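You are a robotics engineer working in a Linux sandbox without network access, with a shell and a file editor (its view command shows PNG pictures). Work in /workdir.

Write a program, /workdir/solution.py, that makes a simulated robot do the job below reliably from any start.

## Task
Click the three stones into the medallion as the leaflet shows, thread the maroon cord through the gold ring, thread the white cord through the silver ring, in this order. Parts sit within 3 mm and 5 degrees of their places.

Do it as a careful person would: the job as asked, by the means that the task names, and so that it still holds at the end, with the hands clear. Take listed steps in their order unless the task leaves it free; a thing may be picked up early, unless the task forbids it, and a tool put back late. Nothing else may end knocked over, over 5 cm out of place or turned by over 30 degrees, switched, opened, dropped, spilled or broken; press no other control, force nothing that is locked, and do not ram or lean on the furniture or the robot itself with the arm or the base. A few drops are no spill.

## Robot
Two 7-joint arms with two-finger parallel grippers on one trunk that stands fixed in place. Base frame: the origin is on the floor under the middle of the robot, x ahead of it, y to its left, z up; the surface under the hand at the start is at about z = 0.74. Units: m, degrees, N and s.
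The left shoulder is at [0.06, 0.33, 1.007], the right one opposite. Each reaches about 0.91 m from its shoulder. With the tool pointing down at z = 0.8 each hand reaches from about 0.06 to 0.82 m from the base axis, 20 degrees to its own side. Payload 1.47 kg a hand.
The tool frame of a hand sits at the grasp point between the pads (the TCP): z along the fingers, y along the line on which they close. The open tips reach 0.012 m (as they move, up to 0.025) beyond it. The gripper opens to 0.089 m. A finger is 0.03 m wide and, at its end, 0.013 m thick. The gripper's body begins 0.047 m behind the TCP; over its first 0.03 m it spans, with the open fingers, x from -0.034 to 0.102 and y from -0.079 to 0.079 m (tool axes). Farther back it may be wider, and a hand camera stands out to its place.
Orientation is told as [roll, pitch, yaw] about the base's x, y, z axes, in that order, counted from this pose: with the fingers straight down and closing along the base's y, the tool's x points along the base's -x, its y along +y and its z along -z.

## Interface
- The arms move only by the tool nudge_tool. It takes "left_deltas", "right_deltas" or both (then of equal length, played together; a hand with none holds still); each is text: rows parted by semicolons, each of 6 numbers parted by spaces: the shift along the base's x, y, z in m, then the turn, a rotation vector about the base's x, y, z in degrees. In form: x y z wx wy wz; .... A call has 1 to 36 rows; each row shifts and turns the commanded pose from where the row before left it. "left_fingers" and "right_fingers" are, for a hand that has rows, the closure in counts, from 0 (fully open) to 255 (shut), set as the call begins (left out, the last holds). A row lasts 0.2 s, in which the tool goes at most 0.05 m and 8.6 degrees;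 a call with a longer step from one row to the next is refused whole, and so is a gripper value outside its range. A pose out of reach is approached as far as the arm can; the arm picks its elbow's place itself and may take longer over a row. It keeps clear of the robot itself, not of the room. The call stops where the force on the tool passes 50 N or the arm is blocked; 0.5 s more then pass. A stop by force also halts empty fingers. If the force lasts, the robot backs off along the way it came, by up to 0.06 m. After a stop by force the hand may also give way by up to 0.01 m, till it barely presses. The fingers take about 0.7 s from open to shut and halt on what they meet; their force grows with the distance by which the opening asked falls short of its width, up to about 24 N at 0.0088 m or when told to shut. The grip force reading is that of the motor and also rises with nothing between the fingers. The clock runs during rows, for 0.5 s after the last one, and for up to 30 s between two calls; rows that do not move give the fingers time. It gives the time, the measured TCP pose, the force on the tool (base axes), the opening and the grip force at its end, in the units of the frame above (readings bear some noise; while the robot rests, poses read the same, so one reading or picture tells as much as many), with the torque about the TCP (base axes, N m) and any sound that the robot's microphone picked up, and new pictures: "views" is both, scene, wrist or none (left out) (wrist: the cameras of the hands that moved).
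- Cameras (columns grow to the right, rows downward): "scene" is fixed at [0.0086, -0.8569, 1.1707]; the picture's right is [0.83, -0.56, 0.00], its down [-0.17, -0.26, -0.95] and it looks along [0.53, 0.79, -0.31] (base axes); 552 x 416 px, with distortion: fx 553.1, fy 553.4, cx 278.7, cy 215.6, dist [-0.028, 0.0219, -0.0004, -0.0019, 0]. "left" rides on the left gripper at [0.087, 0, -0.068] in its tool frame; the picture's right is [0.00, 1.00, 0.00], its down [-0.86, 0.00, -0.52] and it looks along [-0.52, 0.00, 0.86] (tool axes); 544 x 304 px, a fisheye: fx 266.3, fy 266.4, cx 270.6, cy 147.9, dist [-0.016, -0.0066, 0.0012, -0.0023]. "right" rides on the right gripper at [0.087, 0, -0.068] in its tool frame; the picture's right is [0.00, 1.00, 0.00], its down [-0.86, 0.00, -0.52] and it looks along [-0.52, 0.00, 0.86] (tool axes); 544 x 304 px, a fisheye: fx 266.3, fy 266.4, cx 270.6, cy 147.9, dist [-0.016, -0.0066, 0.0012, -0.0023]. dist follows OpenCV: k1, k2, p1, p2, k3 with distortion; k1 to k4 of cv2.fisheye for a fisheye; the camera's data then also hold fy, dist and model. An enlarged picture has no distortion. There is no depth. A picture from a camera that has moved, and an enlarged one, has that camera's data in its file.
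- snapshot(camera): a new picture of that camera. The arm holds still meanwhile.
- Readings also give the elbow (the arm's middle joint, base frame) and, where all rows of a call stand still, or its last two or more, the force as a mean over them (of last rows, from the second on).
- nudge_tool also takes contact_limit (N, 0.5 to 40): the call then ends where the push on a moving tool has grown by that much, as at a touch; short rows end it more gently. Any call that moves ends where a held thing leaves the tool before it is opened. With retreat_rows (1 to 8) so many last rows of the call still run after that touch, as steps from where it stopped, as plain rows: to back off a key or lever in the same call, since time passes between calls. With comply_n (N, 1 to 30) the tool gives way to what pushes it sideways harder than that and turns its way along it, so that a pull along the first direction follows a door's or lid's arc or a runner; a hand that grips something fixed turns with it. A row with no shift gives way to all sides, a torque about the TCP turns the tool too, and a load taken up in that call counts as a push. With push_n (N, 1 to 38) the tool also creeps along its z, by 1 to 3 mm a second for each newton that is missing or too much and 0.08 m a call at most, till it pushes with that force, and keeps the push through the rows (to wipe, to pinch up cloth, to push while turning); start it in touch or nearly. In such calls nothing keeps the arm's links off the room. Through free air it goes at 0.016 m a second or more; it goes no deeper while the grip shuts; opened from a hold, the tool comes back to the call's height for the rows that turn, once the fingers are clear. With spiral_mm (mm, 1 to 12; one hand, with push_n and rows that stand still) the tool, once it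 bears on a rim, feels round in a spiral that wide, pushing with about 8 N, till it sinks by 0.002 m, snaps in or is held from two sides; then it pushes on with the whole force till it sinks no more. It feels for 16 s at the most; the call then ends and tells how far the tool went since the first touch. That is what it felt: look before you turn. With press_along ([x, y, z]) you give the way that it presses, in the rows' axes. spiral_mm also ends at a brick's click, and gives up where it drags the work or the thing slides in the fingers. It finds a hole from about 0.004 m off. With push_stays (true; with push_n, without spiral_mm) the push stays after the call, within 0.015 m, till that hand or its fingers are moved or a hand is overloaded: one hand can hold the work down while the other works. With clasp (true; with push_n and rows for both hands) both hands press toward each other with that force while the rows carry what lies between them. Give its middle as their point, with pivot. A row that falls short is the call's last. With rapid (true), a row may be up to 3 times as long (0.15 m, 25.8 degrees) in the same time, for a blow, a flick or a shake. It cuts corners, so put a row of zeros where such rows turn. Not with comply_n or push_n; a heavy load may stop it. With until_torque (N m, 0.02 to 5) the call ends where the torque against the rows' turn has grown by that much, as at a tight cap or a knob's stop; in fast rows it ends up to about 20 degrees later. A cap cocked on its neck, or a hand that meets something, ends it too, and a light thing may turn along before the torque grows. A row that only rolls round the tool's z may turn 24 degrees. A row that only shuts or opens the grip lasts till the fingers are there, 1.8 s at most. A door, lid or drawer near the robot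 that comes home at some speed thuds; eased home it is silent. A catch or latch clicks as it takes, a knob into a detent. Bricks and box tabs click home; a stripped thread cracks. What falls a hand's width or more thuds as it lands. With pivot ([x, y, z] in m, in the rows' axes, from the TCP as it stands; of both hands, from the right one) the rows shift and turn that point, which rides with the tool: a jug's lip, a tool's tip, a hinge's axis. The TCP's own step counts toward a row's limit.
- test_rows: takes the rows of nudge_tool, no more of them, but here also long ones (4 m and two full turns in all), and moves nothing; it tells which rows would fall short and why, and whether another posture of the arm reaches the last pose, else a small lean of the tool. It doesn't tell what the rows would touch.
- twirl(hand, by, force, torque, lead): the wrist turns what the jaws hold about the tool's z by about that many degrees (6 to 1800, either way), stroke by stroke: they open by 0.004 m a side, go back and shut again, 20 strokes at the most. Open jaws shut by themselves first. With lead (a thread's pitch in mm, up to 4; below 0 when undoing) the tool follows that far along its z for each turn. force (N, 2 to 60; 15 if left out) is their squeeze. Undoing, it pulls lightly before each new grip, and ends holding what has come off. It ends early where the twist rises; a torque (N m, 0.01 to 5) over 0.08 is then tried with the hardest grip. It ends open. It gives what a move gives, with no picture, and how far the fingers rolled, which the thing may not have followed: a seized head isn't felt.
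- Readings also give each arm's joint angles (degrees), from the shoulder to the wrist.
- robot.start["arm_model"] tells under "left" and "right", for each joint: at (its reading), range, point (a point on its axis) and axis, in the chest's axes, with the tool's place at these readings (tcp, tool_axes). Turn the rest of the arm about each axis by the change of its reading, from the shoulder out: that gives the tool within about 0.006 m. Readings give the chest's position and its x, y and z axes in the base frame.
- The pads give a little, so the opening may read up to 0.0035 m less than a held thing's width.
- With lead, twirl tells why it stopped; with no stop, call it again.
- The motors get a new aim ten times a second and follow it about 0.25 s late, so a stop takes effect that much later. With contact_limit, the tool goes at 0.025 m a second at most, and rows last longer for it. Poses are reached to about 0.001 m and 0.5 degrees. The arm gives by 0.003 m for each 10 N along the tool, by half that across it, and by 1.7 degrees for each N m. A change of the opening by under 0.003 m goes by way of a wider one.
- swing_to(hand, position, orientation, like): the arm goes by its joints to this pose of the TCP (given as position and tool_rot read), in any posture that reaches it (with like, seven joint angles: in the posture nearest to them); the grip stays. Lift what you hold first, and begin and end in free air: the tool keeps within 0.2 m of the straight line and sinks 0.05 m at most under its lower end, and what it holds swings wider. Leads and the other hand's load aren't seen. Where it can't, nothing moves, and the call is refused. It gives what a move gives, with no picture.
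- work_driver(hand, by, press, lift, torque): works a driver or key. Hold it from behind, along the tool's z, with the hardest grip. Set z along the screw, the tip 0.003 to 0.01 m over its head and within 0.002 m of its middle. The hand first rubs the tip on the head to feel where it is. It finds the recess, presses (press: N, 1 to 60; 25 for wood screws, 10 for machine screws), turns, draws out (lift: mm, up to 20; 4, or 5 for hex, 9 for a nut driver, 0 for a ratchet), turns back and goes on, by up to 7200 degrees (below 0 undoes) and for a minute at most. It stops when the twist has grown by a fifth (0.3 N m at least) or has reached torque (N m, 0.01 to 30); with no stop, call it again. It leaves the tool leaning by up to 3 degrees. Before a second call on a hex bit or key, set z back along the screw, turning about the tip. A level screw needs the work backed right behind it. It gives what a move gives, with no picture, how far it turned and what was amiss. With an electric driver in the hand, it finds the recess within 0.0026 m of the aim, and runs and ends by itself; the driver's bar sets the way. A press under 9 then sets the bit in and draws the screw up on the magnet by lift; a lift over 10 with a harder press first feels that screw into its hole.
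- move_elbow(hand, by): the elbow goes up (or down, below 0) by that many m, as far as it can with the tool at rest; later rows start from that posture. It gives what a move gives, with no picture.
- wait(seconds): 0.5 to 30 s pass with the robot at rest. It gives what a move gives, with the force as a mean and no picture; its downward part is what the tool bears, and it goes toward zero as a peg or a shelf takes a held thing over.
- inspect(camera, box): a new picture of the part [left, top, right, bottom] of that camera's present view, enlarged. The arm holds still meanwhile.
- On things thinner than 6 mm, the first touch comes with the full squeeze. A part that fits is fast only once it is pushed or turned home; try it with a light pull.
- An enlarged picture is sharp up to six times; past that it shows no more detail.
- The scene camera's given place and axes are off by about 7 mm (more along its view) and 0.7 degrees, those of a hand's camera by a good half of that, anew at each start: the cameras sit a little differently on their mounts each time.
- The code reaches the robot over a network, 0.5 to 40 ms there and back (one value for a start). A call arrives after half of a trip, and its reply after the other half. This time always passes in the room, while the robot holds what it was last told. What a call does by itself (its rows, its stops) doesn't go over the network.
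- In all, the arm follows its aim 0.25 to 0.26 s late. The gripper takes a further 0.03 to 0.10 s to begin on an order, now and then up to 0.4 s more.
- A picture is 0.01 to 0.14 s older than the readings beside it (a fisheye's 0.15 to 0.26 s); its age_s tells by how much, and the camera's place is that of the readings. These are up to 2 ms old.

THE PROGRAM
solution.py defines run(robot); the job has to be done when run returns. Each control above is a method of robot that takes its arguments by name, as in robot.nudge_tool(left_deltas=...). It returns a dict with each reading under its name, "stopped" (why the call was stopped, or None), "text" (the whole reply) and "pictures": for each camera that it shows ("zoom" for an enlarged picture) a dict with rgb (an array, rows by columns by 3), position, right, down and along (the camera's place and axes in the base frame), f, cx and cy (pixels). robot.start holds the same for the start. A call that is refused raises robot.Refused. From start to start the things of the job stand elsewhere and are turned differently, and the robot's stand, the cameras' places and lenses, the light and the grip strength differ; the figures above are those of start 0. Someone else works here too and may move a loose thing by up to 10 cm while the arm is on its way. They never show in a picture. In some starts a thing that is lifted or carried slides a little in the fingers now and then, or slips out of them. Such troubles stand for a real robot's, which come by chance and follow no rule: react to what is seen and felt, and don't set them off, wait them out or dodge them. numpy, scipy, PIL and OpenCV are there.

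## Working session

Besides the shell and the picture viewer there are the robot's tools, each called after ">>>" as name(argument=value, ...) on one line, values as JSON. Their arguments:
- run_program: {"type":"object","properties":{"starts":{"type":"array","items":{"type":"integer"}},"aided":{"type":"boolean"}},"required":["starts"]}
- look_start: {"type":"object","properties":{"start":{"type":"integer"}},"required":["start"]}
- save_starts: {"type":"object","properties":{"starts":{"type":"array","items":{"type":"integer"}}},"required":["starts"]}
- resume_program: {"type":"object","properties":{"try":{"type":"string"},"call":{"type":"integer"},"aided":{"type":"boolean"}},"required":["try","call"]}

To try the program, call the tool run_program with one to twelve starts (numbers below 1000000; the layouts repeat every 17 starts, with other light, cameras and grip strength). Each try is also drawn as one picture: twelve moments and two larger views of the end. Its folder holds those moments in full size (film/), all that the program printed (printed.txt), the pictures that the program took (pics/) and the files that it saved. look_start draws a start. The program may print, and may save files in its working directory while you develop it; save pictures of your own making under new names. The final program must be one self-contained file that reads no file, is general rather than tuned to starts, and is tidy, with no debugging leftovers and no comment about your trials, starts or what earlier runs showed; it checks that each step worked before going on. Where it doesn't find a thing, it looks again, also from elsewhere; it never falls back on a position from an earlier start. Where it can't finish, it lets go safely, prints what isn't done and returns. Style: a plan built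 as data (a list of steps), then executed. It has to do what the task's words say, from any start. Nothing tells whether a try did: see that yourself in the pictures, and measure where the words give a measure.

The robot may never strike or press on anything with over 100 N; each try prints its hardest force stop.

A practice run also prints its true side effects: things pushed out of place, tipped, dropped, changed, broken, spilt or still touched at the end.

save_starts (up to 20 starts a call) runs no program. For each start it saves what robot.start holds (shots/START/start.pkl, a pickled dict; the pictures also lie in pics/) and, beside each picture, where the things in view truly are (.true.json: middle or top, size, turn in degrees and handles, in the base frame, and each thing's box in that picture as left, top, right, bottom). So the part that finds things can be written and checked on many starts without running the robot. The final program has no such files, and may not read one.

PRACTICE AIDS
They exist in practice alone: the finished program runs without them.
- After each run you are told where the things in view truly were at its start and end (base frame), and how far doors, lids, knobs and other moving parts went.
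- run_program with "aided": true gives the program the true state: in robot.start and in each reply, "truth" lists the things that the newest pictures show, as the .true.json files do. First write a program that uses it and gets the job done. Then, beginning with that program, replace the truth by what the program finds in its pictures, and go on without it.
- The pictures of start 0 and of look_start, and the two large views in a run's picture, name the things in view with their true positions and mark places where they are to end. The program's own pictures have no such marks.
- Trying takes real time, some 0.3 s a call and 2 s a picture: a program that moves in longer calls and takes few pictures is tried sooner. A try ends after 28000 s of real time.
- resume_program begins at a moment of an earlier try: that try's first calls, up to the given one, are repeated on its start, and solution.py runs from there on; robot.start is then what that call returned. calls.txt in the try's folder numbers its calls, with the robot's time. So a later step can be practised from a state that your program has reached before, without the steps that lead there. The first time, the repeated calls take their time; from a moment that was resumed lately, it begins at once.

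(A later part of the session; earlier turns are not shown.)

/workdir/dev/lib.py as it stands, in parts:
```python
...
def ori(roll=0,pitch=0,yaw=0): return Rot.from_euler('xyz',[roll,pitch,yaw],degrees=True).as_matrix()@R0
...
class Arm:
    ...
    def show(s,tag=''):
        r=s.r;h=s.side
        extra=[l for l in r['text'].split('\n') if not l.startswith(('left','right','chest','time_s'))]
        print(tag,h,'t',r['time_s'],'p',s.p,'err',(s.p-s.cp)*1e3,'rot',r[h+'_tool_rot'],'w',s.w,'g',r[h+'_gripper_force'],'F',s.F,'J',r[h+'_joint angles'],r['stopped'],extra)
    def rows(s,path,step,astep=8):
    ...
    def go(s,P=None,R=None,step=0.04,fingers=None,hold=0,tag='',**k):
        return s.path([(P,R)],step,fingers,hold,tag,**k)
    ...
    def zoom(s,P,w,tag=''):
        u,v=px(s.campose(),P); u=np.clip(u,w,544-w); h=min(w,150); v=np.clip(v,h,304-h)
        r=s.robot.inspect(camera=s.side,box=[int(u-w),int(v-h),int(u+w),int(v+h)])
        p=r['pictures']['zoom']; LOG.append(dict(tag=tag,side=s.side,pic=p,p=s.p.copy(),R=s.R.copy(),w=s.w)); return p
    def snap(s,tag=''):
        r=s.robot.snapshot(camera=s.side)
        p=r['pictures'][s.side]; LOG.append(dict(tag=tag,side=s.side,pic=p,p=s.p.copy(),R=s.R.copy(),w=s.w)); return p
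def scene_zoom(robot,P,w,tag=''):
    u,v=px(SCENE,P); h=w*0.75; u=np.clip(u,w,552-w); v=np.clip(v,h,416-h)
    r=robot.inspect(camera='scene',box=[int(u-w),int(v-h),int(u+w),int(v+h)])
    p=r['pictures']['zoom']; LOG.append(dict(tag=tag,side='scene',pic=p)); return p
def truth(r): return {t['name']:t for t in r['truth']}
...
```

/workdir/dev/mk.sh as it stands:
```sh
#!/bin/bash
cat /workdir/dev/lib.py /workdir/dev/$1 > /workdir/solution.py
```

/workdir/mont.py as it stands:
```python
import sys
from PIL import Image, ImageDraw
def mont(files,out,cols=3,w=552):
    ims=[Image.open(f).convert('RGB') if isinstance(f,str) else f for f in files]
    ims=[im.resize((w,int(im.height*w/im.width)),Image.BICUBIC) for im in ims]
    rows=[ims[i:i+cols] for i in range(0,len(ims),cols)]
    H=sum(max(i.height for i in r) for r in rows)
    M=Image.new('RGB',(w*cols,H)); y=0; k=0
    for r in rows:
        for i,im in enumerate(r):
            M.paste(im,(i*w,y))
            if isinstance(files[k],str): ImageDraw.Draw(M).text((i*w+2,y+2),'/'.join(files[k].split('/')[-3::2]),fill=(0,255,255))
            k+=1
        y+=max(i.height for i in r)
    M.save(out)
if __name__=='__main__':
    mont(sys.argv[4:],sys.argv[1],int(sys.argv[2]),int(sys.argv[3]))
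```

View /tmp/m.png

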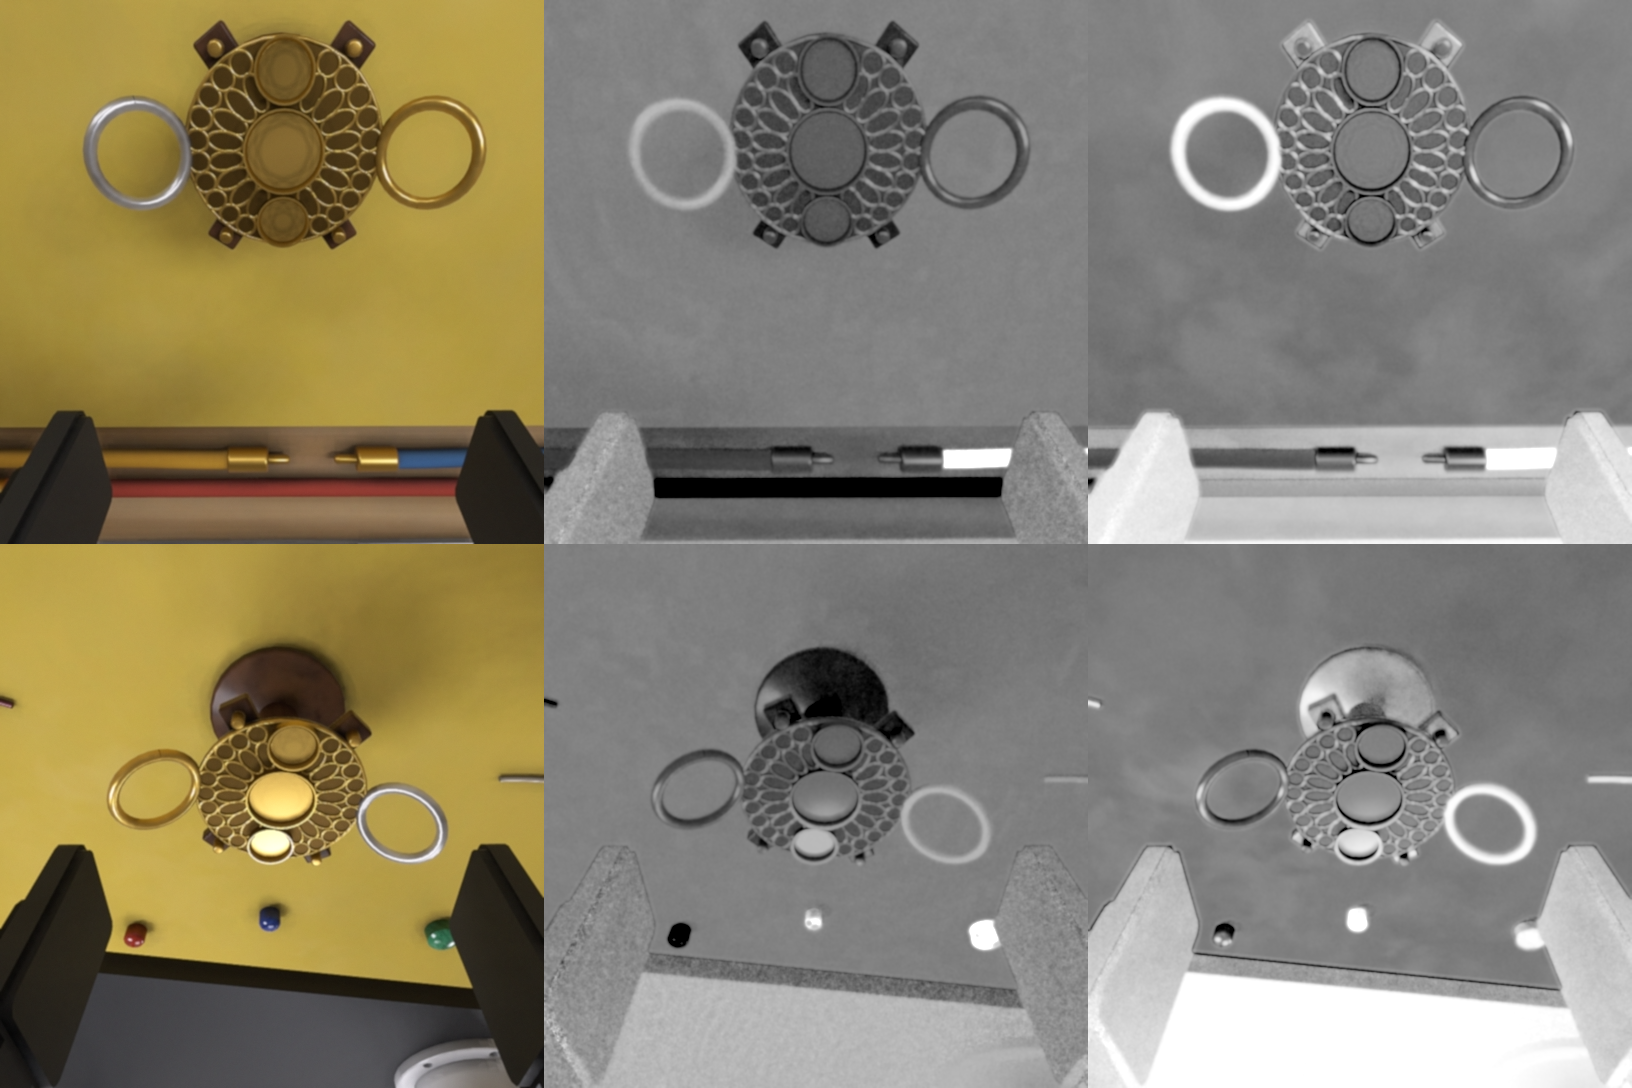

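```bash
cd /workdir/dev; cat > v2.py <<'E'
import pickle,numpy as np,cv2
from scipy.spatial.transform import Rotation as Rot
from scipy.optimize import least_squares
from scipy.ndimage import map_coordinates
np.set_printoptions(precision=3,suppress=True,linewidth=160)
L=pickle.load(open('../runs/003_start1/log.pkl','rb'))
V=[l for l in L if l['tag']=='med']
def chroma(rgb):
    l=np.log(cv2.GaussianBlur(rgb.astype(np.float32)+4,(0,0),0.8))
    a=l[...,1]-l[...,0]; b=l[...,2]-(l[...,0]+l[...,1])/2
    return a-np.median(a),b-np.median(b)
def proj(p,P,e):
    A=np.array([p['right'],p['down'],p['along']])
    d=(P-p['position'])@A.T-e[:3]
    d=d@Rot.from_rotvec(e[3:]).as_matrix()
    return np.stack([p['cx']+p['f']*d[...,0]/d[...,2],p['cy']+p['f']*d[...,1]/d[...,2]],-1)
ph=np.radians(np.arange(-150,151,7.5))
def ring(m,g,s,ph):
    yc,Rm,t=g
    out=np.array([0,s*np.cos(t),np.sin(t)])
    P=np.array([0,s*yc,0])+Rm*(np.cos(ph)[:,None]*out+np.sin(ph)[:,None]*[1,0,0])
    return P@Rot.from_euler('z',m[3]).as_matrix().T+m[:3]
if __name__=='__main__':
    x=np.r_[0.395,-0.095,0.821,0, 0.039,0.0118,np.radians(25), np.zeros(6)]
    for v in V:
        a,b=chroma(v['pic']['rgb']); v['ch']={1:np.clip(-a/0.12,-1,1.5),-1:np.clip(b/0.7,-1,1.2)}
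    for it in range(4):
        obs=[]
        for k,v in enumerate(V):
            sh=np.zeros(2)
            if it==0:
                best=-9
                U={s:proj(v['pic'],ring(x[:4],x[4:7],s,ph),x[7:]) for s in (1,-1)}
                for dx in range(-30,31,2):
                    for dy in range(-30,31,2):
                        sc=map_coordinates(v['ch'][-1],(U[-1]+[dx,dy]).T[::-1],order=1).mean()
                        if sc>best: best,sh=sc,np.array([dx,dy])
            for s in (1,-1):
                u=proj(v['pic'],ring(x[:4],x[4:7],s,ph),x[7:]); t=proj(v['pic'],ring(x[:4],x[4:7],s,ph+.01),x[7:])-u
                n=np.stack([-t[:,1],t[:,0]],1); n/=np.linalg.norm(n,axis=1)[:,None]; u=u+sh
                sc=v['pic']['f']/((x[:3]-v['pic']['position'])@v['pic']['along'])
                o=np.linspace(-.004,.004,41)*sc
                pr=map_coordinates(v['ch'][s],(u[:,None]+o[None,:,None]*n[:,None]).transpose(2,0,1)[::-1],order=1)
                for i in range(len(ph)):
                    q=pr[i]; bg=(q[:3].mean()+q[-3:].mean())/2
                    if abs(q[:3].mean()-q[-3:].mean())>0.3 or q.max()-bg<0.5: continue
                    w=np.clip((q-bg)/(q.max()-bg)*4-1,0,1) if s==1 else np.clip((q-bg)/(q.max()-bg)*4-1.5,0,1)
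                    idx=np.nonzero(w>0.5)[0]
                    w[idx[0]:idx[-1]]=1
                    obs.append((k,s,ph[i],*(u[i]+n[i]*(w@o)/w.sum()),*n[i],sc,w.sum()*.2))
        obs=np.array(obs)
        def res(x):
            r=np.zeros(len(obs))
            for k,v in enumerate(V):
                for s in (1,-1):
                    m=(obs[:,0]==k)&(obs[:,1]==s); O=obs[m]
                    r[m]=((proj(v['pic'],ring(x[:4],x[4:7],s,O[:,2]),x[7:])-O[:,3:5])*O[:,5:7]).sum(1)/O[:,7]*1e3
            return r
        S=least_squares(res,x,loss='soft_l1',f_scale=0.15,x_scale=1e-3); x=S.x
        print(len(obs),'rms',np.median(abs(S.fun)),x[:3]*1e3,np.degrees(x[3]),x[4:6]*1e3,np.degrees(x[6]),x[7:10]*1e3,np.degrees(x[10:]),'wire',np.median(obs[obs[:,1]==1,8]),np.median(obs[obs[:,1]==-1,8]))
    for k in range(len(V)):
        for s in (1,-1):
            m=(obs[:,0]==k)&(obs[:,1]==s)
            print(k,s,m.sum(),np.linalg.lstsq(np.c_[obs[m,5:7],np.ones(m.sum())],S.fun[m],rcond=None)[0],end='  ')
        print()
    pickle.dump(x,open('x.pkl','wb'))
    # rectified views
    out=[]
    for k,z in ((0,0.816),(6,0.816),(0,0.819),(6,0.819)):
        g=np.arange(-400,400)*0.0001
        X,Y=np.meshgrid(g,g,indexing='ij')
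        P=np.stack([X+x[0],Y+x[1],np.full_like(X,z)],-1)
        u=proj(V[k]['pic'],P,x[7:]).astype(np.float32)
        im=cv2.remap(V[k]['pic']['rgb'],u[...,0],u[...,1],cv2.INTER_CUBIC)
        for cx,r in ((0,105),(195,70),(-195,70),(0,280)): cv2.circle(im,(400,400+cx),r,(0,255,255),1)
        out.append(im)
    cv2.imwrite('/tmp/m.png',np.vstack([np.hstack(out[:2]),np.hstack(out[2:])])[...,::-1])
E
python3 v2.py
```

```text
462 rms 0.14949774319702577 [394.09  -94.995 821.672] 0.2763372288577425 [38.59  12.797] 30.32964394560914 [-2.982  0.422  1.839] [0.142 0.205 0.043] wire 3.340038299560547 3.489973545074463
685 rms 0.13519681541504663 [394.076 -94.759 820.503] 0.20040241073112292 [38.736 12.908] 29.671137104506943 [-3.206 -0.422  2.923] [0.042 0.275 0.096] wire 3.492097496986389 3.5043671131134033
690 rms 0.13801634045873135 [394.075 -94.753 820.465] 0.2088619007509998 [38.736 12.91 ] 29.702658833728904 [-3.196 -0.474  2.957] [0.029 0.271 0.095] wire 3.531163454055786 3.540208578109741
690 rms 0.13777546260606446 [394.074 -94.753 820.461] 0.21059732685836233 [38.737 12.909] 29.703289880057135 [-3.205 -0.481  2.962] [0.027 0.275 0.094] wire 3.5223701000213623 3.5430641174316406
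0 1 39 [-0.097 -0.062  0.057]  0 -1 41 [-0.126 -0.068  0.003]  
1 1 40 [ 0.343 -0.013  0.016]  1 -1 41 [ 0.417 -0.165  0.042]  
2 1 34 [ 0.149 -0.04   0.005]  2 -1 41 [0.025 0.011 0.065]  
3 1 39 [0.329 0.057 0.134]  3 -1 41 [-0.089  0.064  0.042]  
4 1 25 [-0.19   0.252 -0.067]  4 -1 40 [-0.058  0.106  0.023]  
5 1 0 [0. 0. 0.]  5 -1 38 [ 0.01  -0.048  0.026]  
6 1 11 [ 0.097 -0.361 -0.178]  6 -1 40 [ 0.088 -0.143 -0.031]  
7 1 38 [-0.266  0.265 -0.02 ]  7 -1 40 [-0.435 -0.625 -0.008]  
8 1 39 [0.471 0.232 0.072]  8 -1 39 [ 0.111 -0.008  0.026]  
9 1 30 [-0.34   0.22   0.026]  9 -1 34 [-0.297 -0.19   0.089]  
```

View /tmp/m.png

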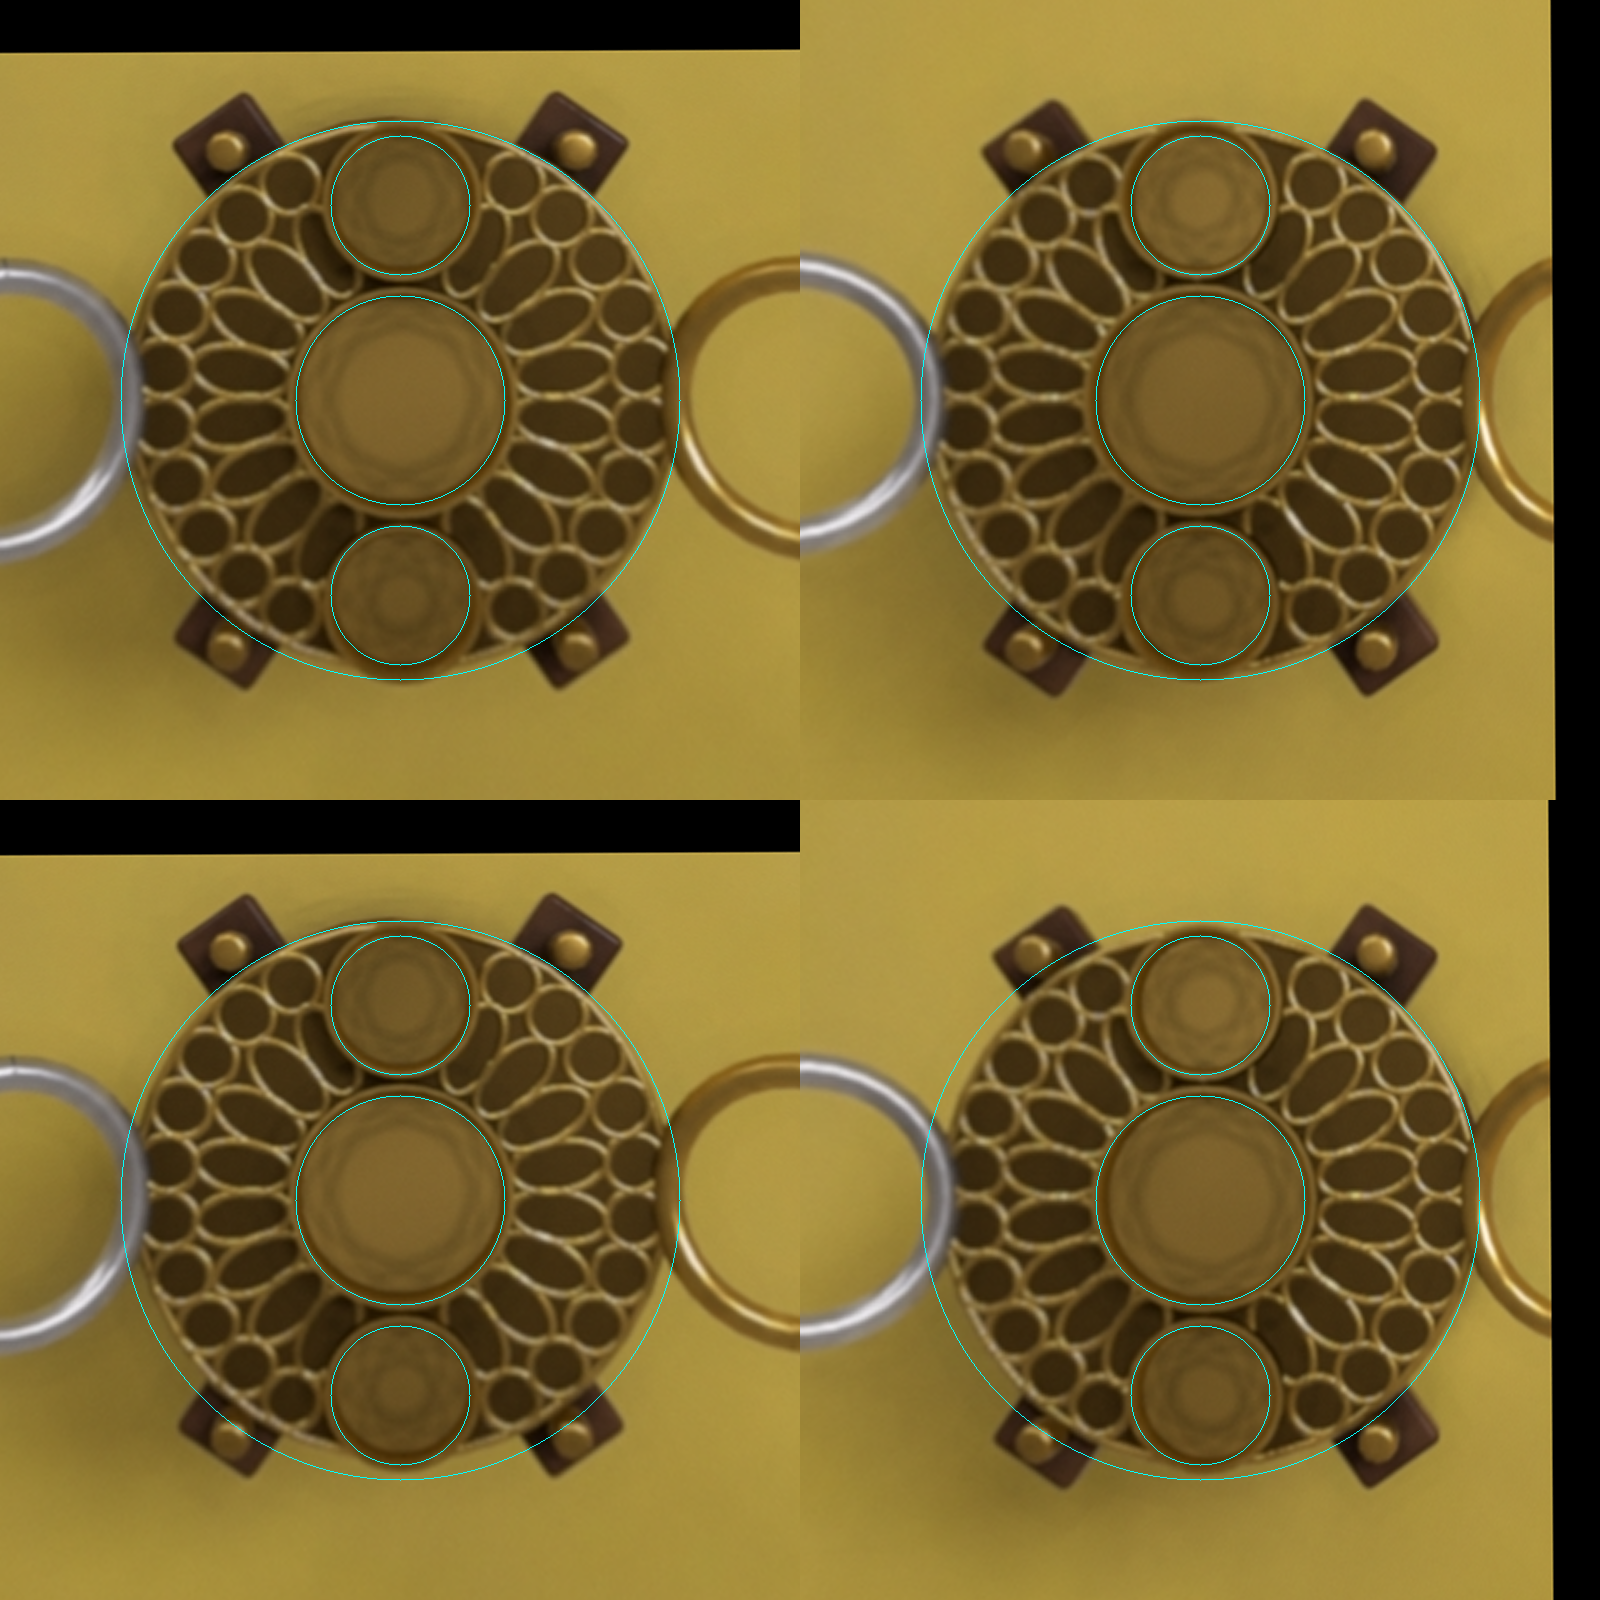

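```bash
cd /workdir/dev; cat > e4.py <<'E'
def settle(A,P,tol=0.0003,**k):
    P=np.array(P); A.go(P,hold=2,**k)
    for i in range(4):
        e=P-A.p
        if np.abs(e).max()<tol: break
        A.go(A.cp+e,hold=1,tag='fix')
def main(robot):
    T=truth(robot.start); M=np.array([0.3941,-0.0948,0.8205])
    L,R=Arm(robot,'left'),Arm(robot,'right')
    L.go([0.3,0.4,1.0])
    for n,dx,off,err,f in (('green stone',0,0,0,160),('red stone',-0.0197,-0.007,0.001,180),('blue stone',0.0197,0.007,0.002,180)):
        P=np.array(T[n]['centre'])+[off-0.0005,0,0]
        R.go(P+[0,0,0.12],fingers=f)
        P[2]=0.7810
        settle(R,P+[0,0,0.015])
        R.zoom(P-[0,0,0.024],50,'pre')
        settle(R,P,step=0.01)
        R.go(fingers=255,hold=4,tag='grip')
        R.go(R.cp+[0,0,0.09],step=0.02)
        R.zoom(R.p-[0,0,0.024],50,'held')
        C=M+[dx+off,err,0]; C[2]=0.852
        R.go(C+[0,0,0.02]); settle(R,C)
        R.zoom(M,110,'over')
        R.go(R.cp-[0,0,0.014],step=0.001,contact_limit=3,tag='touch')
        R.zoom(M+[dx,0,0],50,'touch')
        if err==0:
            for F in (5,10,15,20):
                R.go(hold=5,push_n=F,tag='push%d'%F)
        else:
            R.go(hold=3,push_n=18,spiral_mm=4,tag='spiral')
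        R.zoom(M+[dx,0,0],50,'pushed')
        R.go(fingers=f,hold=3); r=R.go(R.cp+[0,0,0.04],step=0.01,views='wrist')
        print(truth(r).get(n),truth(r).get('gold medallion'))
        R.zoom(M,70,'after')
E
./mk.sh e4.py
```

```text
(no output)
```

>>> run_program(starts=[1], aided=true)

```text
start 1: the program ran to its end; ended at 102 s after 84 calls; force stops 0; side effects: none; picture: runs/006_start1/film.png
truly, at the start (base frame, m): green stone middle [0.264, -0.223, 0.757], turned 143.0 degrees; red stone middle [0.232, -0.036, 0.757], turned 54.0 degrees; blue stone middle [0.261, -0.115, 0.757], turned -101.0 degrees; maroon cord middle [0.394, 0.144, 0.753]; gold ring top [0.395, -0.056, 0.821], turned 0.0 degrees; white cord middle [0.394, -0.332, 0.753]; silver ring top [0.395, -0.134, 0.821], turned -180.0 degrees; gold medallion middle [0.395, -0.095, 0.821], turned -90.0 degrees; yellow work board middle [0.385, -0.095, 0.778], turned -90.0 degrees; blue rope middle [0.598, 0.075, 0.747]; blue rope brass end middle [0.598, -0.038, 0.748], turned 178.0 degrees; red rope brass end middle [0.628, 0.108, 0.748], turned -1.0 degrees; yellow rope middle [0.598, -0.265, 0.747]; blue rope brass end middle [0.598, 0.188, 0.748], turned -1.0 degrees; yellow rope brass end middle [0.598, -0.107, 0.748], turned -1.0 degrees; red rope brass end middle [0.628, -0.298, 0.748], turned 178.0 degrees
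truly, at the end (base frame, m): green stone middle [0.395, -0.096, 0.822], turned 155.0 degrees; red stone middle [0.375, -0.095, 0.82], turned 47.0 degrees; blue stone middle [0.415, -0.097, 0.82], turned -103.0 degrees; maroon cord middle [0.394, 0.144, 0.753]; gold ring top [0.397, -0.057, 0.821], turned -3.0 degrees; white cord middle [0.394, -0.332, 0.753]; silver ring top [0.393, -0.135, 0.821], turned 177.0 degrees; gold medallion middle [0.395, -0.096, 0.821], turned -93.0 degrees; yellow work board middle [0.385, -0.095, 0.778], turned -90.0 degrees; yellow rope brass end middle [0.598, -0.107, 0.748], turned -1.0 degrees; blue rope brass end middle [0.598, -0.038, 0.748], turned 178.0 degrees; red rope middle [0.628, -0.095, 0.746]; yellow rope middle [0.598, -0.265, 0.747]; blue rope middle [0.598, 0.075, 0.747]; red rope brass end middle [0.628, -0.298, 0.748], turned 178.0 degrees; red rope brass end middle [0.628, 0.108, 0.748], turned -1.0 degrees
0.7 -0.1 -0. ] rot [1.0, 0.6, -0.8] w 0.013 g 27.1 F [-0.1  1.2  0.5] J [98.8, -15.9, -60.0, 162.9, -27.8, 27.8, -114.4] None []
 right t 86.4 p [ 0.267  -0.1151  0.872 ] err [0.1 0.  0.6] rot [1.1, 0.6, -0.8] w 0.013 g 27.7 F [-1.   0.5  0.2] J [90.1, -36.6, -45.9, 157.5, -30.7, 53.5, -109.5] None []
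 right t 88.0 p [ 0.4225 -0.0915  0.874 ] err [1.7 1.3 2. ] rot [1.0, 0.5, -0.8] w 0.013 g 28.2 F [-0.2  0.   0.4] J [126.9, -8.6, -93.1, 132.7, -10.2, 47.1, -138.5] None []
 right t 89.1 p [ 0.4219 -0.0929  0.8528] err [ 1.1 -0.1  0.8] rot [1.0, 0.6, -0.8] w 0.013 g 27.4 F [-0.4 -0.3 -0.3] J [136.4, -12.0, -102.9, 134.0, -15.2, 44.2, -135.0] None []
fix right t 90.0 p [ 0.4207 -0.0927  0.8518] err [ 1.  -0.   0.6] rot [1.0, 0.6, -0.8] w 0.013 g 27.7 F [-0.3  0.5 -0.2] J [136.3, -12.0, -102.8, 134.2, -15.2, 44.0, -134.9] None []
touch right t 92.3 p [ 0.4205 -0.0922  0.8461] err [0.8 0.5 8.9] rot [1.0, 0.6, -0.8] w 0.013 g 28.1 F [0.3 0.4 1.4] J [138.2, -13.2, -104.7, 134.4, -17.0, 43.3, -133.6] stopped in row 8 (right hand): the force on the tool changed by as much as was asked; the commanded pose now lies on the row's line, as far along as the tool got ["stopped in row 8 (right hand): the force on the tool changed by as much as was asked; the commanded pose now lies on the row's line, as far along as the tool got"]
spiral right t 99.2 p [ 0.4215 -0.0971  0.8425] err [ 1.  -4.9 -3.6] rot [0.7, 0.7, -0.4] w 0.013 g 28.2 F [ 0.7 -0.3 -0.2] J [137.5, -14.5, -104.6, 134.6, -19.1, 43.5, -132.9] stopped in row 4 (right hand): it sank and bears again, or is held from two sides; the commanded pose is now the measured one ['the right tool went since the first touch: [0.0008, -0.0049, -0.0032]', 'heard: snap', 'stopped in row 4 (right hand): it sank and bears again, or is held from two sides; the commanded pose is now the measured one']
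 right t 100.8 p [ 0.4215 -0.0971  0.8425] err [0. 0. 0.] rot [0.7, 0.7, -0.4] w 0.0254 g 0.0 F [-0.3  0.4 -0.4] J [137.5, -14.5, -104.6, 134.6, -19.1, 43.5, -132.9] None []
 right t 102.4 p [ 0.4208 -0.0971  0.8821] err [-0.7  0.  -0.4] rot [0.8, 0.7, -0.4] w 0.0254 g 0.1 F [-0.7 -0.8 -0.7] J [118.4, -10.1, -84.8, 132.7, -12.0, 49.0, -137.9] None []
{'name': 'blue stone', 'centre': [0.415, -0.097, 0.82], 'size': [0.013, 0.013, 0.011], 'yaw': -103.0, 'tilt': 0, 'foot_top_z': [0.815, 0.826]} {'name': 'gold medallion', 'centre': [0.395, -0.096, 0.821], 'size': [0.105, 0.056, 0.018], 'yaw': -93.0, 'tilt': 0, 'foot_top_z': [0.812, 0.829]}
```

```bash
cd /workdir/runs/006_start1; sed -e 's/ J \[[^]]*\]//' -e 's/the commanded pose now lies on the row.s line, as far along as the tool got//g' printed.txt | cut -c1-420;  python3 ../../mont.py /tmp/m.png 6 275 $(ls pics/*zoom.png)
```

```text
 left t 3.3 p [0.3004 0.3999 1.    ] err [ 0.4 -0.1  0. ] rot [0.0, 0.0, 0.1] w 0.0891 g 0.0 F [-0.6 -0.1  0.7] None []
 right t 5.2 p [ 0.2645 -0.2224  0.8774] err [1.  0.6 0.4] rot [-0.2, 0.2, 0.1] w 0.0326 g 0.0 F [ 0.   0.  -0.3] None []
 right t 6.8 p [ 0.2646 -0.223   0.7955] err [ 1.1  0.  -0.5] rot [0.0, -0.1, 0.0] w 0.0326 g 0.1 F [ 0.4  0.  -0.1] None []
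fix right t 7.7 p [ 0.263  -0.2226  0.7966] err [0.6 0.4 0.1] rot [0.0, -0.1, 0.0] w 0.0326 g 0.1 F [-0.3 -0.7  0. ] None []
fix right t 8.8 p [ 0.2639 -0.2234  0.7955] err [ 1.   0.  -0.4] rot [0.1, -0.1, 0.0] w 0.0326 g 0.1 F [-0.7  0.   0. ] None []
fix right t 9.7 p [ 0.2634 -0.2226  0.7965] err [0.9 0.4 0.1] rot [0.0, -0.1, 0.0] w 0.0326 g 0.1 F [-0.5  0.3 -0.6] None []
fix right t 10.6 p [ 0.2622 -0.2232  0.7965] err [-0.4  0.2  0.6] rot [0.0, -0.1, 0.0] w 0.0326 g 0.0 F [-0.4  0.2 -0.3] None []
 right t 12.0 p [ 0.2634 -0.2232  0.7818] err [-0.1 -0.2  0.8] rot [0.0, -0.1, 0.0] w 0.0326 g 0.1 F [ 0.4  0.1 -0.1] None []
fix right t 12.9 p [ 0.2643 -0.2226  0.7808] err [0.7 0.2 0.6] rot [0.1, -0.1, 0.0] w 0.0326 g 0.1 F [ 0.8 -0.2 -0.1] None []
fix right t 13.9 p [ 0.2626 -0.2233  0.7806] err [-0.2 -0.1  0.2] rot [0.0, -0.1, 0.0] w 0.0326 g 0.0 F [ 0.2  0.3 -0.1] None []
fix right t 14.8 p [ 0.2636 -0.2228  0.7817] err [-0.1  0.1  0.9] rot [0.0, -0.1, 0.0] w 0.0326 g 0.1 F [0.3 0.3 0.4] None []
fix right t 15.7 p [ 0.2636 -0.2228  0.7804] err [-0.   0.3  0.3] rot [0.0, -0.1, 0.0] w 0.0326 g 0.2 F [0.  0.1 0. ] None []
grip right t 17.9 p [ 0.2636 -0.2228  0.7804] err [-0.   0.3  0.3] rot [0.0, -0.1, 0.0] w 0.0202 g 28.0 F [ 0.2 -0.4 -0.6] None []
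 right t 19.4 p [ 0.2633 -0.2227  0.8706] err [-0.3  0.4  0.5] rot [0.0, -0.1, 0.0] w 0.0202 g 27.9 F [-0.3  0.2 -0.9] None []
 right t 21.1 p [ 0.3941 -0.0936  0.8726] err [0.  1.2 0.6] rot [0.1, -0.2, 0.0] w 0.0202 g 28.1 F [0.  0.1 0. ] None []
 right t 22.2 p [ 0.3948 -0.0934  0.8532] err [0.7 1.4 1.2] rot [0.0, -0.1, 0.0] w 0.0202 g 27.5 F [-0.2  0.2 -0.4] None []
fix right t 23.2 p [ 0.3944 -0.0949  0.8511] err [1.  1.3 0.3] rot [0.0, -0.1, 0.0] w 0.0202 g 28.0 F [-0.2  0.5 -0.2] None []
fix right t 24.1 p [ 0.3936 -0.0954  0.8522] err [0.5 0.7 0.5] rot [0.0, -0.1, 0.0] w 0.0194 g 28.2 F [ 0.3  0.5 -1.7] None []
fix right t 25.0 p [ 0.3937 -0.0954  0.8523] err [0.1 0.1 0.8] rot [0.0, -0.1, 0.0] w 0.0194 g 28.5 F [ 0.2  0.9 -0.3] None []
fix right t 26.0 p [ 0.3946 -0.0949  0.8512] err [ 0.6 -0.  -0. ] rot [0.0, -0.1, 0.0] w 0.0194 g 28.2 F [ 0.6 -0.3 -0.4] None []
touch right t 28.8 p [ 0.3947 -0.0938  0.844 ] err [0.7 1.1 6.8] rot [0.0, -0.1, 0.0] w 0.0194 g 27.9 F [ 0.4  0.3 -0.6] stopped in row 11 (right hand): the force on the tool changed by as much as was asked;  ['heard: snap', "stopped in row 11 (right hand): the force on the tool changed by as much as was asked; "]
push5 right t 30.6 p [ 0.395  -0.094   0.8434] err [ 0.3 -0.2 -0.6] rot [0.0, 0.0, 0.0] w 0.0194 g 28.5 F [-4.1 -2.4  9.6] None []
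push10 right t 32.4 p [ 0.3951 -0.094   0.8434] err [0.1 0.  0. ] rot [0.0, 0.1, 0.0] w 0.0194 g 27.6 F [-5.2 -3.2 12.4] None []
push15 right t 34.1 p [ 0.3953 -0.0939  0.8432] err [ 0.2  0.1 -0.2] rot [-0.1, 0.1, 0.0] w 0.0194 g 28.3 F [-7.1 -6.  15.6] None []
push20 right t 35.8 p [ 0.3956 -0.0938  0.8421] err [ 0.3  0.1 -1.1] rot [-0.1, 0.2, 0.0] w 0.0194 g 28.1 F [-9.5 -5.5 19.9] None []
 right t 38.2 p [ 0.3959 -0.0935  0.8426] err [0.3 0.3 0.5] rot [-0.1, 0.2, 0.0] w 0.0334 g 0.1 F [ 0.  -0.2 -0.7] None ['heard: pop']
 right t 39.8 p [ 0.3942 -0.0941  0.8771] err [-1.4 -0.3 -5. ] rot [0.1, 0.0, 0.0] w 0.0334 g 0.1 F [-0.4 -0.1 -0.5] None []
{'name': 'green stone', 'centre': [0.396, -0.094, 0.822], 'size': [0.02, 0.02, 0.011], 'yaw': 141.0, 'tilt': 0, 'foot_top_z': [0.816, 0.827]} {'name': 'gold medallion', 'centre': [0.395, -0.094, 0.821], 'size': [0.105, 0.056, 0.018], 'yaw': -91.0, 'tilt': 0, 'foot_top_z': [0.812, 0.829]}
 right t 41.4 p [ 0.2238 -0.0365  0.8716] err [-0.7 -0.5 -5.4] rot [0.0, -0.2, 0.0] w 0.0264 g 0.1 F [ 0.  -1.1  0.9] None []
 right t 42.9 p [ 0.2235 -0.0371  0.7903] err [-1.  -1.1 -5.7] rot [0.1, 0.0, -0.1] w 0.0264 g 0.1 F [ 0.2  1.  -0.3] None []
fix right t 43.8 p [ 0.225  -0.0353  0.7962] err [-0.5 -0.4 -5.5] rot [0.1, 0.0, 0.0] w 0.0264 g 0.1 F [0.8 0.5 0.4] None []
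fix right t 44.8 p [ 0.2242 -0.0359  0.7963] err [-0.8 -0.3 -5.2] rot [0.1, 0.0, 0.0] w 0.0264 g 0.0 F [ 0.3  0.2 -0.1] None []
 right t 46.4 p [ 0.2236 -0.0364  0.7772] err [-0.9 -0.4 -3.8] rot [0.1, 0.0, 0.0] w 0.0264 g 0.0 F [ 0.2 -1.3  0.2] None []
fix right t 47.3 p [ 0.2245 -0.0359  0.78  ] err [-0.9 -0.3 -4.8] rot [0.1, 0.0, 0.0] w 0.0264 g 0.1 F [ 0.2 -0.1  0.4] None []
fix right t 48.2 p [ 0.2247 -0.0358  0.7811] err [-0.7 -0.1 -4.7] rot [0.1, 0.0, 0.0] w 0.0264 g 0.0 F [ 0.2 -0.2 -0.1] None []
grip right t 50.0 p [ 0.2246 -0.0358  0.7811] err [-0.8 -0.1 -4.7] rot [0.1, 0.0, 0.0] w 0.0126 g 28.1 F [ 0.3 -0.2  0.9] None []
 right t 51.5 p [ 0.2233 -0.0359  0.8721] err [-2.1 -0.2 -3.7] rot [0.1, 0.0, 0.0] w 0.0126 g 28.4 F [-0.1 -0.1  0.1] None []
 right t 52.9 p [ 0.3683 -0.0947  0.8682] err [ 0.9 -0.9 -3.8] rot [0.1, 0.0, 0.0] w 0.0126 g 28.2 F [0.4 0.7 0.2] None []
 right t 54.0 p [ 0.3675 -0.0943  0.848 ] err [ 0.1 -0.5 -4. ] rot [0.1, 0.0, 0.0] w 0.0126 g 28.0 F [ 0.3  0.1 -0.9] None []
fix right t 54.9 p [ 0.3672 -0.0942  0.8519] err [-0.1 -0.9 -4.1] rot [0.1, 0.0, 0.0] w 0.0126 g 28.1 F [-0.2  0.5 -0.1] None []
fix right t 55.9 p [ 0.3666 -0.0934  0.8518] err [-0.9 -0.5 -4.3] rot [0.1, 0.0, 0.0] w 0.0126 g 27.8 F [-0.2  0.4 -0.1] None []
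fix right t 56.8 p [ 0.3682 -0.0939  0.8519] err [-0.1 -0.6 -4.4] rot [0.1, 0.0, 0.0] w 0.0126 g 28.0 F [-0.7 -0.2  0. ] None []
fix right t 57.7 p [ 0.3665 -0.0934  0.8516] err [-1.  -0.2 -4.8] rot [0.1, 0.0, 0.0] w 0.0126 g 28.1 F [ 0.4  0.5 -0.3] None []
touch right t 60.8 p [ 0.3671 -0.0935  0.8436] err [-0.4 -0.3  1.2] rot [0.1, 0.0, 0.0] w 0.0126 g 28.4 F [0.5 0.2 0.7] stopped in row 12 (right hand): the force on the tool changed by as much as was asked;  ['heard: snap', "stopped in row 12 (right hand): the force on the tool changed by as much as was asked; "]
spiral right t 68.1 p [ 0.3679 -0.0953  0.8423] err [ 0.8 -1.8 -1.3] rot [1.0, 0.6, -0.8] w 0.0126 g 27.7 F [0.4 0.1 0.3] stopped in row 4 (right hand): it sank and bears again, or is held from two sides; the commanded pose is now the measured one ['the right tool went since the first touch: [0.001, -0.0023, -0.0013]', 'stopped in row 4 (right hand): it sank and bears again, or is held from two sides; the commanded p
 right t 69.7 p [ 0.3679 -0.0953  0.8422] err [ 0.   0.  -0.1] rot [1.0, 0.6, -0.8] w 0.0267 g 0.0 F [ 0.1  0.1 -0.5] None []
 right t 71.2 p [ 0.3674 -0.0953  0.8829] err [-0.5  0.   0.6] rot [1.1, 0.5, -0.8] w 0.0267 g 0.1 F [0.3 0.3 0.2] None []
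{'name': 'red stone', 'centre': [0.375, -0.095, 0.82], 'size': [0.013, 0.013, 0.011], 'yaw': 47.0, 'tilt': 0, 'foot_top_z': [0.815, 0.826]} {'name': 'gold medallion', 'centre': [0.395, -0.096, 0.821], 'size': [0.105, 0.056, 0.018], 'yaw': -93.0, 'tilt': 0, 'foot_top_z': [0.812, 0.829]}
 right t 72.5 p [ 0.2676 -0.1161  0.8784] err [ 0.1 -1.1  1.4] rot [1.1, 0.5, -0.8] w 0.0267 g 0.1 F [0.4 0.3 0.7] None []
 right t 74.0 p [ 0.2672 -0.1159  0.7961] err [-0.3 -0.9  0.1] rot [1.0, 0.6, -0.8] w 0.0267 g 0.1 F [0.4 0.6 0.1] None []
fix right t 75.0 p [ 0.268  -0.1155  0.7961] err [ 0.2 -1.4  0.2] rot [1.0, 0.6, -0.8] w 0.0267 g 0.2 F [ 0.2 -0.2 -0.3] None []
fix right t 75.9 p [ 0.2678 -0.1147  0.796 ] err [ 0.5 -1.1  0.2] rot [1.0, 0.6, -0.8] w 0.0267 g 0.0 F [0.4 0.  0. ] None []
fix right t 76.8 p [ 0.2671 -0.1137  0.7963] err [0.1 0.2 0.5] rot [1.0, 0.6, -0.8] w 0.0267 g 0.1 F [0.2 0.2 0.4] None []
fix right t 77.8 p [ 0.2672 -0.1157  0.7953] err [-0.2 -0.5 -0.2] rot [1.0, 0.6, -0.8] w 0.0267 g 0.0 F [1.4 0.1 0.1] None []
 right t 79.2 p [ 0.2673 -0.1158  0.7816] err [-0.2 -0.8  0.6] rot [1.0, 0.6, -0.8] w 0.0267 g 0.1 F [-0.1  0.  -0.2] None []
fix right t 80.1 p [ 0.2677 -0.1143  0.7808] err [-0.  -0.1  0.4] rot [1.0, 0.6, -0.8] w 0.0267 g 0.0 F [ 0.3  0.1 -0.1] None []
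fix right t 81.0 p [ 0.2682 -0.1154  0.7805] err [ 0.7 -0.5 -0.1] rot [1.0, 0.6, -0.8] w 0.0267 g 0.1 F [ 0.1 -0.2 -0.3] None []
fix right t 82.0 p [ 0.2674 -0.1144  0.7807] err [ 0.6  0.1 -0.4] rot [1.0, 0.6, -0.8] w 0.0267 g 0.0 F [ 0.1 -0.4  0.3] None []
fix right t 82.9 p [ 0.2675 -0.1152  0.7814] err [ 0.6 -0.1 -0. ] rot [1.0, 0.6, -0.8] w 0.0267 g 0.1 F [0.4 0.  0.8] None []
grip right t 84.8 p [ 0.2676 -0.1152  0.7814] err [ 0.7 -0.1 -0. ] rot [1.0, 0.6, -0.8] w 0.013 g 27.1 F [-0.1  1.2  0.5] None []
 right t 86.4 p [ 0.267  -0.1151  0.872 ] err [0.1 0.  0.6] rot [1.1, 0.6, -0.8] w 0.013 g 27.7 F [-1.   0.5  0.2] None []
 right t 88.0 p [ 0.4225 -0.0915  0.874 ] err [1.7 1.3 2. ] rot [1.0, 0.5, -0.8] w 0.013 g 28.2 F [-0.2  0.   0.4] None []
 right t 89.1 p [ 0.4219 -0.0929  0.8528] err [ 1.1 -0.1  0.8] rot [1.0, 0.6, -0.8] w 0.013 g 27.4 F [-0.4 -0.3 -0.3] None []
fix right t 90.0 p [ 0.4207 -0.0927  0.8518] err [ 1.  -0.   0.6] rot [1.0, 0.6, -0.8] w 0.013 g 27.7 F [-0.3  0.5 -0.2] None []
touch right t 92.3 p [ 0.4205 -0.0922  0.8461] err [0.8 0.5 8.9] rot [1.0, 0.6, -0.8] w 0.013 g 28.1 F [0.3 0.4 1.4] stopped in row 8 (right hand): the force on the tool changed by as much as was asked;  ["stopped in row 8 (right hand): the force on the tool changed by as much as was asked; "]
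spiral right t 99.2 p [ 0.4215 -0.0971  0.8425] err [ 1.  -4.9 -3.6] rot [0.7, 0.7, -0.4] w 0.013 g 28.2 F [ 0.7 -0.3 -0.2] stopped in row 4 (right hand): it sank and bears again, or is held from two sides; the commanded pose is now the measured one ['the right tool went since the first touch: [0.0008, -0.0049, -0.0032]', 'heard: snap', 'stopped in row 4 (right hand): it sank and bears again, or is held from two side
 right t 100.8 p [ 0.4215 -0.0971  0.8425] err [0. 0. 0.] rot [0.7, 0.7, -0.4] w 0.0254 g 0.0 F [-0.3  0.4 -0.4] None []
 right t 102.4 p [ 0.4208 -0.0971  0.8821] err [-0.7  0.  -0.4] rot [0.8, 0.7, -0.4] w 0.0254 g 0.1 F [-0.7 -0.8 -0.7] None []
{'name': 'blue stone', 'centre': [0.415, -0.097, 0.82], 'size': [0.013, 0.013, 0.011], 'yaw': -103.0, 'tilt': 0, 'foot_top_z': [0.815, 0.826]} {'name': 'gold medallion', 'centre': [0.395, -0.096, 0.821], 'size': [0.105, 0.056, 0.018], 'yaw': -93.0, 'tilt': 0, 'foot_top_z': [0.812, 0.829]}
```

View /tmp/m.png

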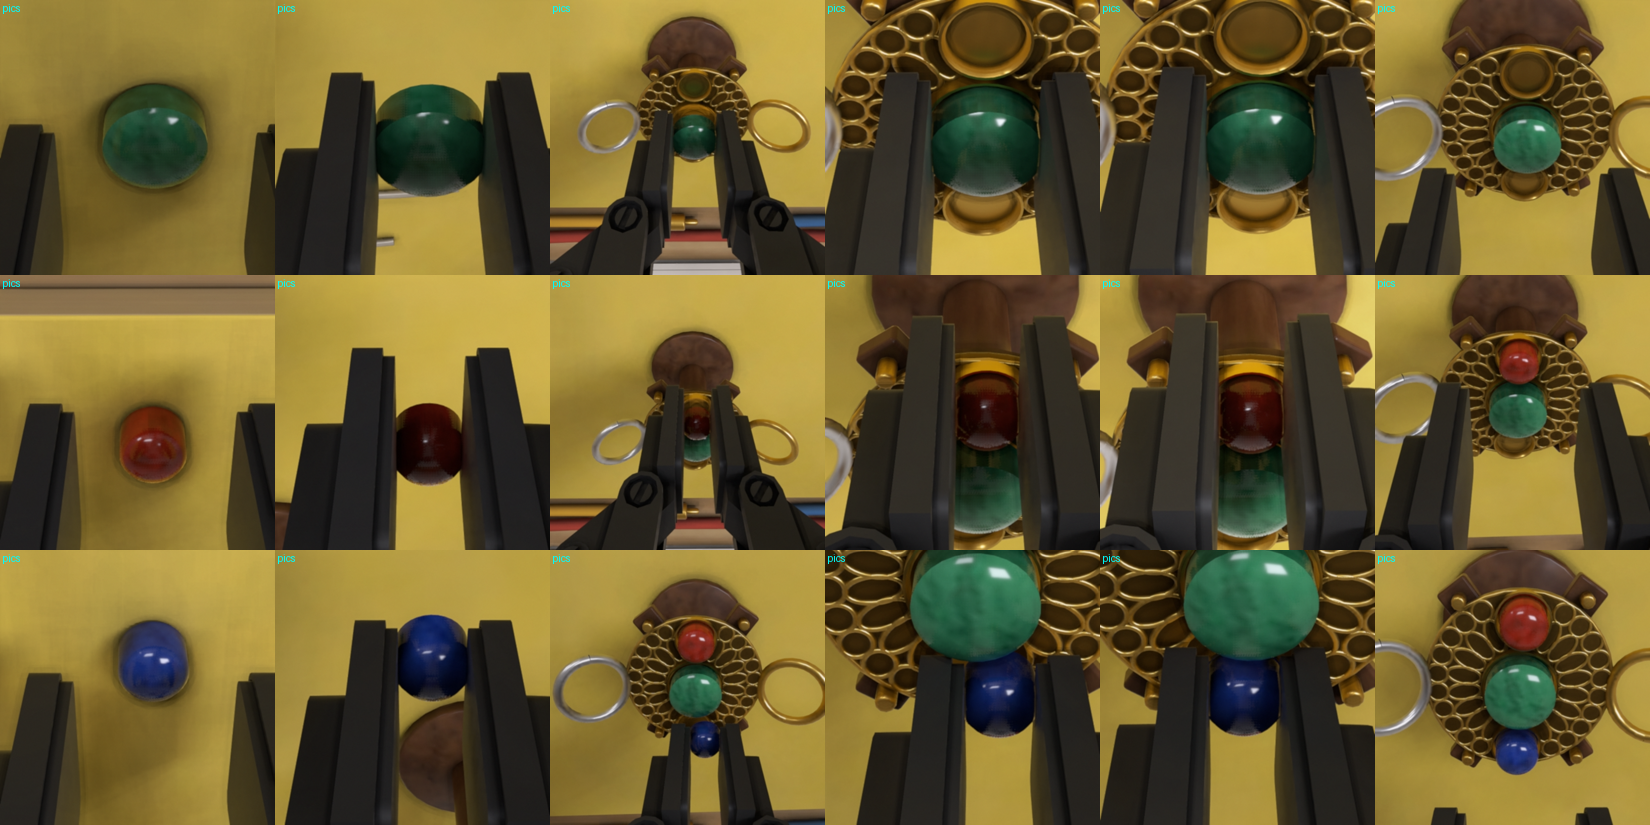

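```bash
cd /workdir/dev; sed -i "s/extra=\[l for l in r\['text'\].split('\\\\n') if not l.startswith(('left','right','chest','time_s'))\]/extra=[l for l in r['text'].split('\\\\n') if not l.startswith(('left','right','chest','time_s','stopped'))]/; s/,r\['stopped'\],extra)/,(r['stopped'] or '')[:60],extra)/" lib.py; cat > e5.py <<'E'
E_=np.r_[np.array([-3.205,-0.481,2.962])*1e-3,np.radians([0.027,0.275,0.094])]
def cam(p):
    A=np.array([p['right'],p['down'],p['along']]); return p['position']+E_[:3]@A, Rot.from_rotvec(E_[3:]).as_matrix().T@A
def ray(p,uv):
    o,A=cam(p); d=np.array([(uv[0]-p['cx'])/p['f'],(uv[1]-p['cy'])/p['f'],1])@A; return o,d/np.linalg.norm(d)
def main(robot):
    T=truth(robot.start); M=np.array([0.3941,-0.0948,0.8205]); ring=M+[0,-0.0387,0]
    L,R=Arm(robot,'left'),Arm(robot,'right')
    L.go([0.30,0.2,1.0])
    R.go([0.38,-0.35,0.95],ori(0,0,-90),fingers=205)
    G=np.array([0.383,-0.208-0.18,0.785])
    R.go(G,hold=2)
    R.go(G-[0,0,0.02],step=0.002,contact_limit=2,tag='touch')
    R.go(R.cp+[0,0,0.0003],fingers=255,hold=4,tag='close')
    R.go([0.40,-0.33,0.98],step=0.015)
    R.go(ring+[0.073,-0.06,0.21],ori(),step=0.015,hold=5)
    L.go(ring+[0.0,0.16,0.12],Rot.from_euler('x',-45,degrees=True).as_matrix()@ori(0,0,-90+360) if 0 else Rot.from_euler('x',-35,degrees=True).as_matrix()@ori(0,0,60),hold=2)
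    R.snap(); L.snap()
    r=robot.inspect(camera='right',box=[220,0,320,100]); p=r['pictures']['zoom']; print({k:v for k,v in p.items() if k!='rgb'})
    l=np.log(cv2.GaussianBlur(p['rgb'].astype(np.float32)+4,(0,0),1)); b=l[...,2]-(l[...,0]+l[...,1])/2; b-=np.median(b)
    n,lab,st,_=cv2.connectedComponentsWithStats((b>0.35).astype(np.uint8))
    for i in range(1,n):
        if st[i,4]>200:
            ys,xs=np.nonzero(lab==i); k=ys<ys.min()+8; uv=(xs[k].mean(),ys[k].mean()); print(st[i],uv,ray(p,uv))
    scene_zoom(robot,R.p-[0,0,0.12],150)
    r=robot.inspect(camera='right',box=[220,0,320,10]); p=r['pictures']['zoom']; print({k:v for k,v in p.items() if k!='rgb'})
E
./mk.sh e5.py
```

```text
(no output)
```

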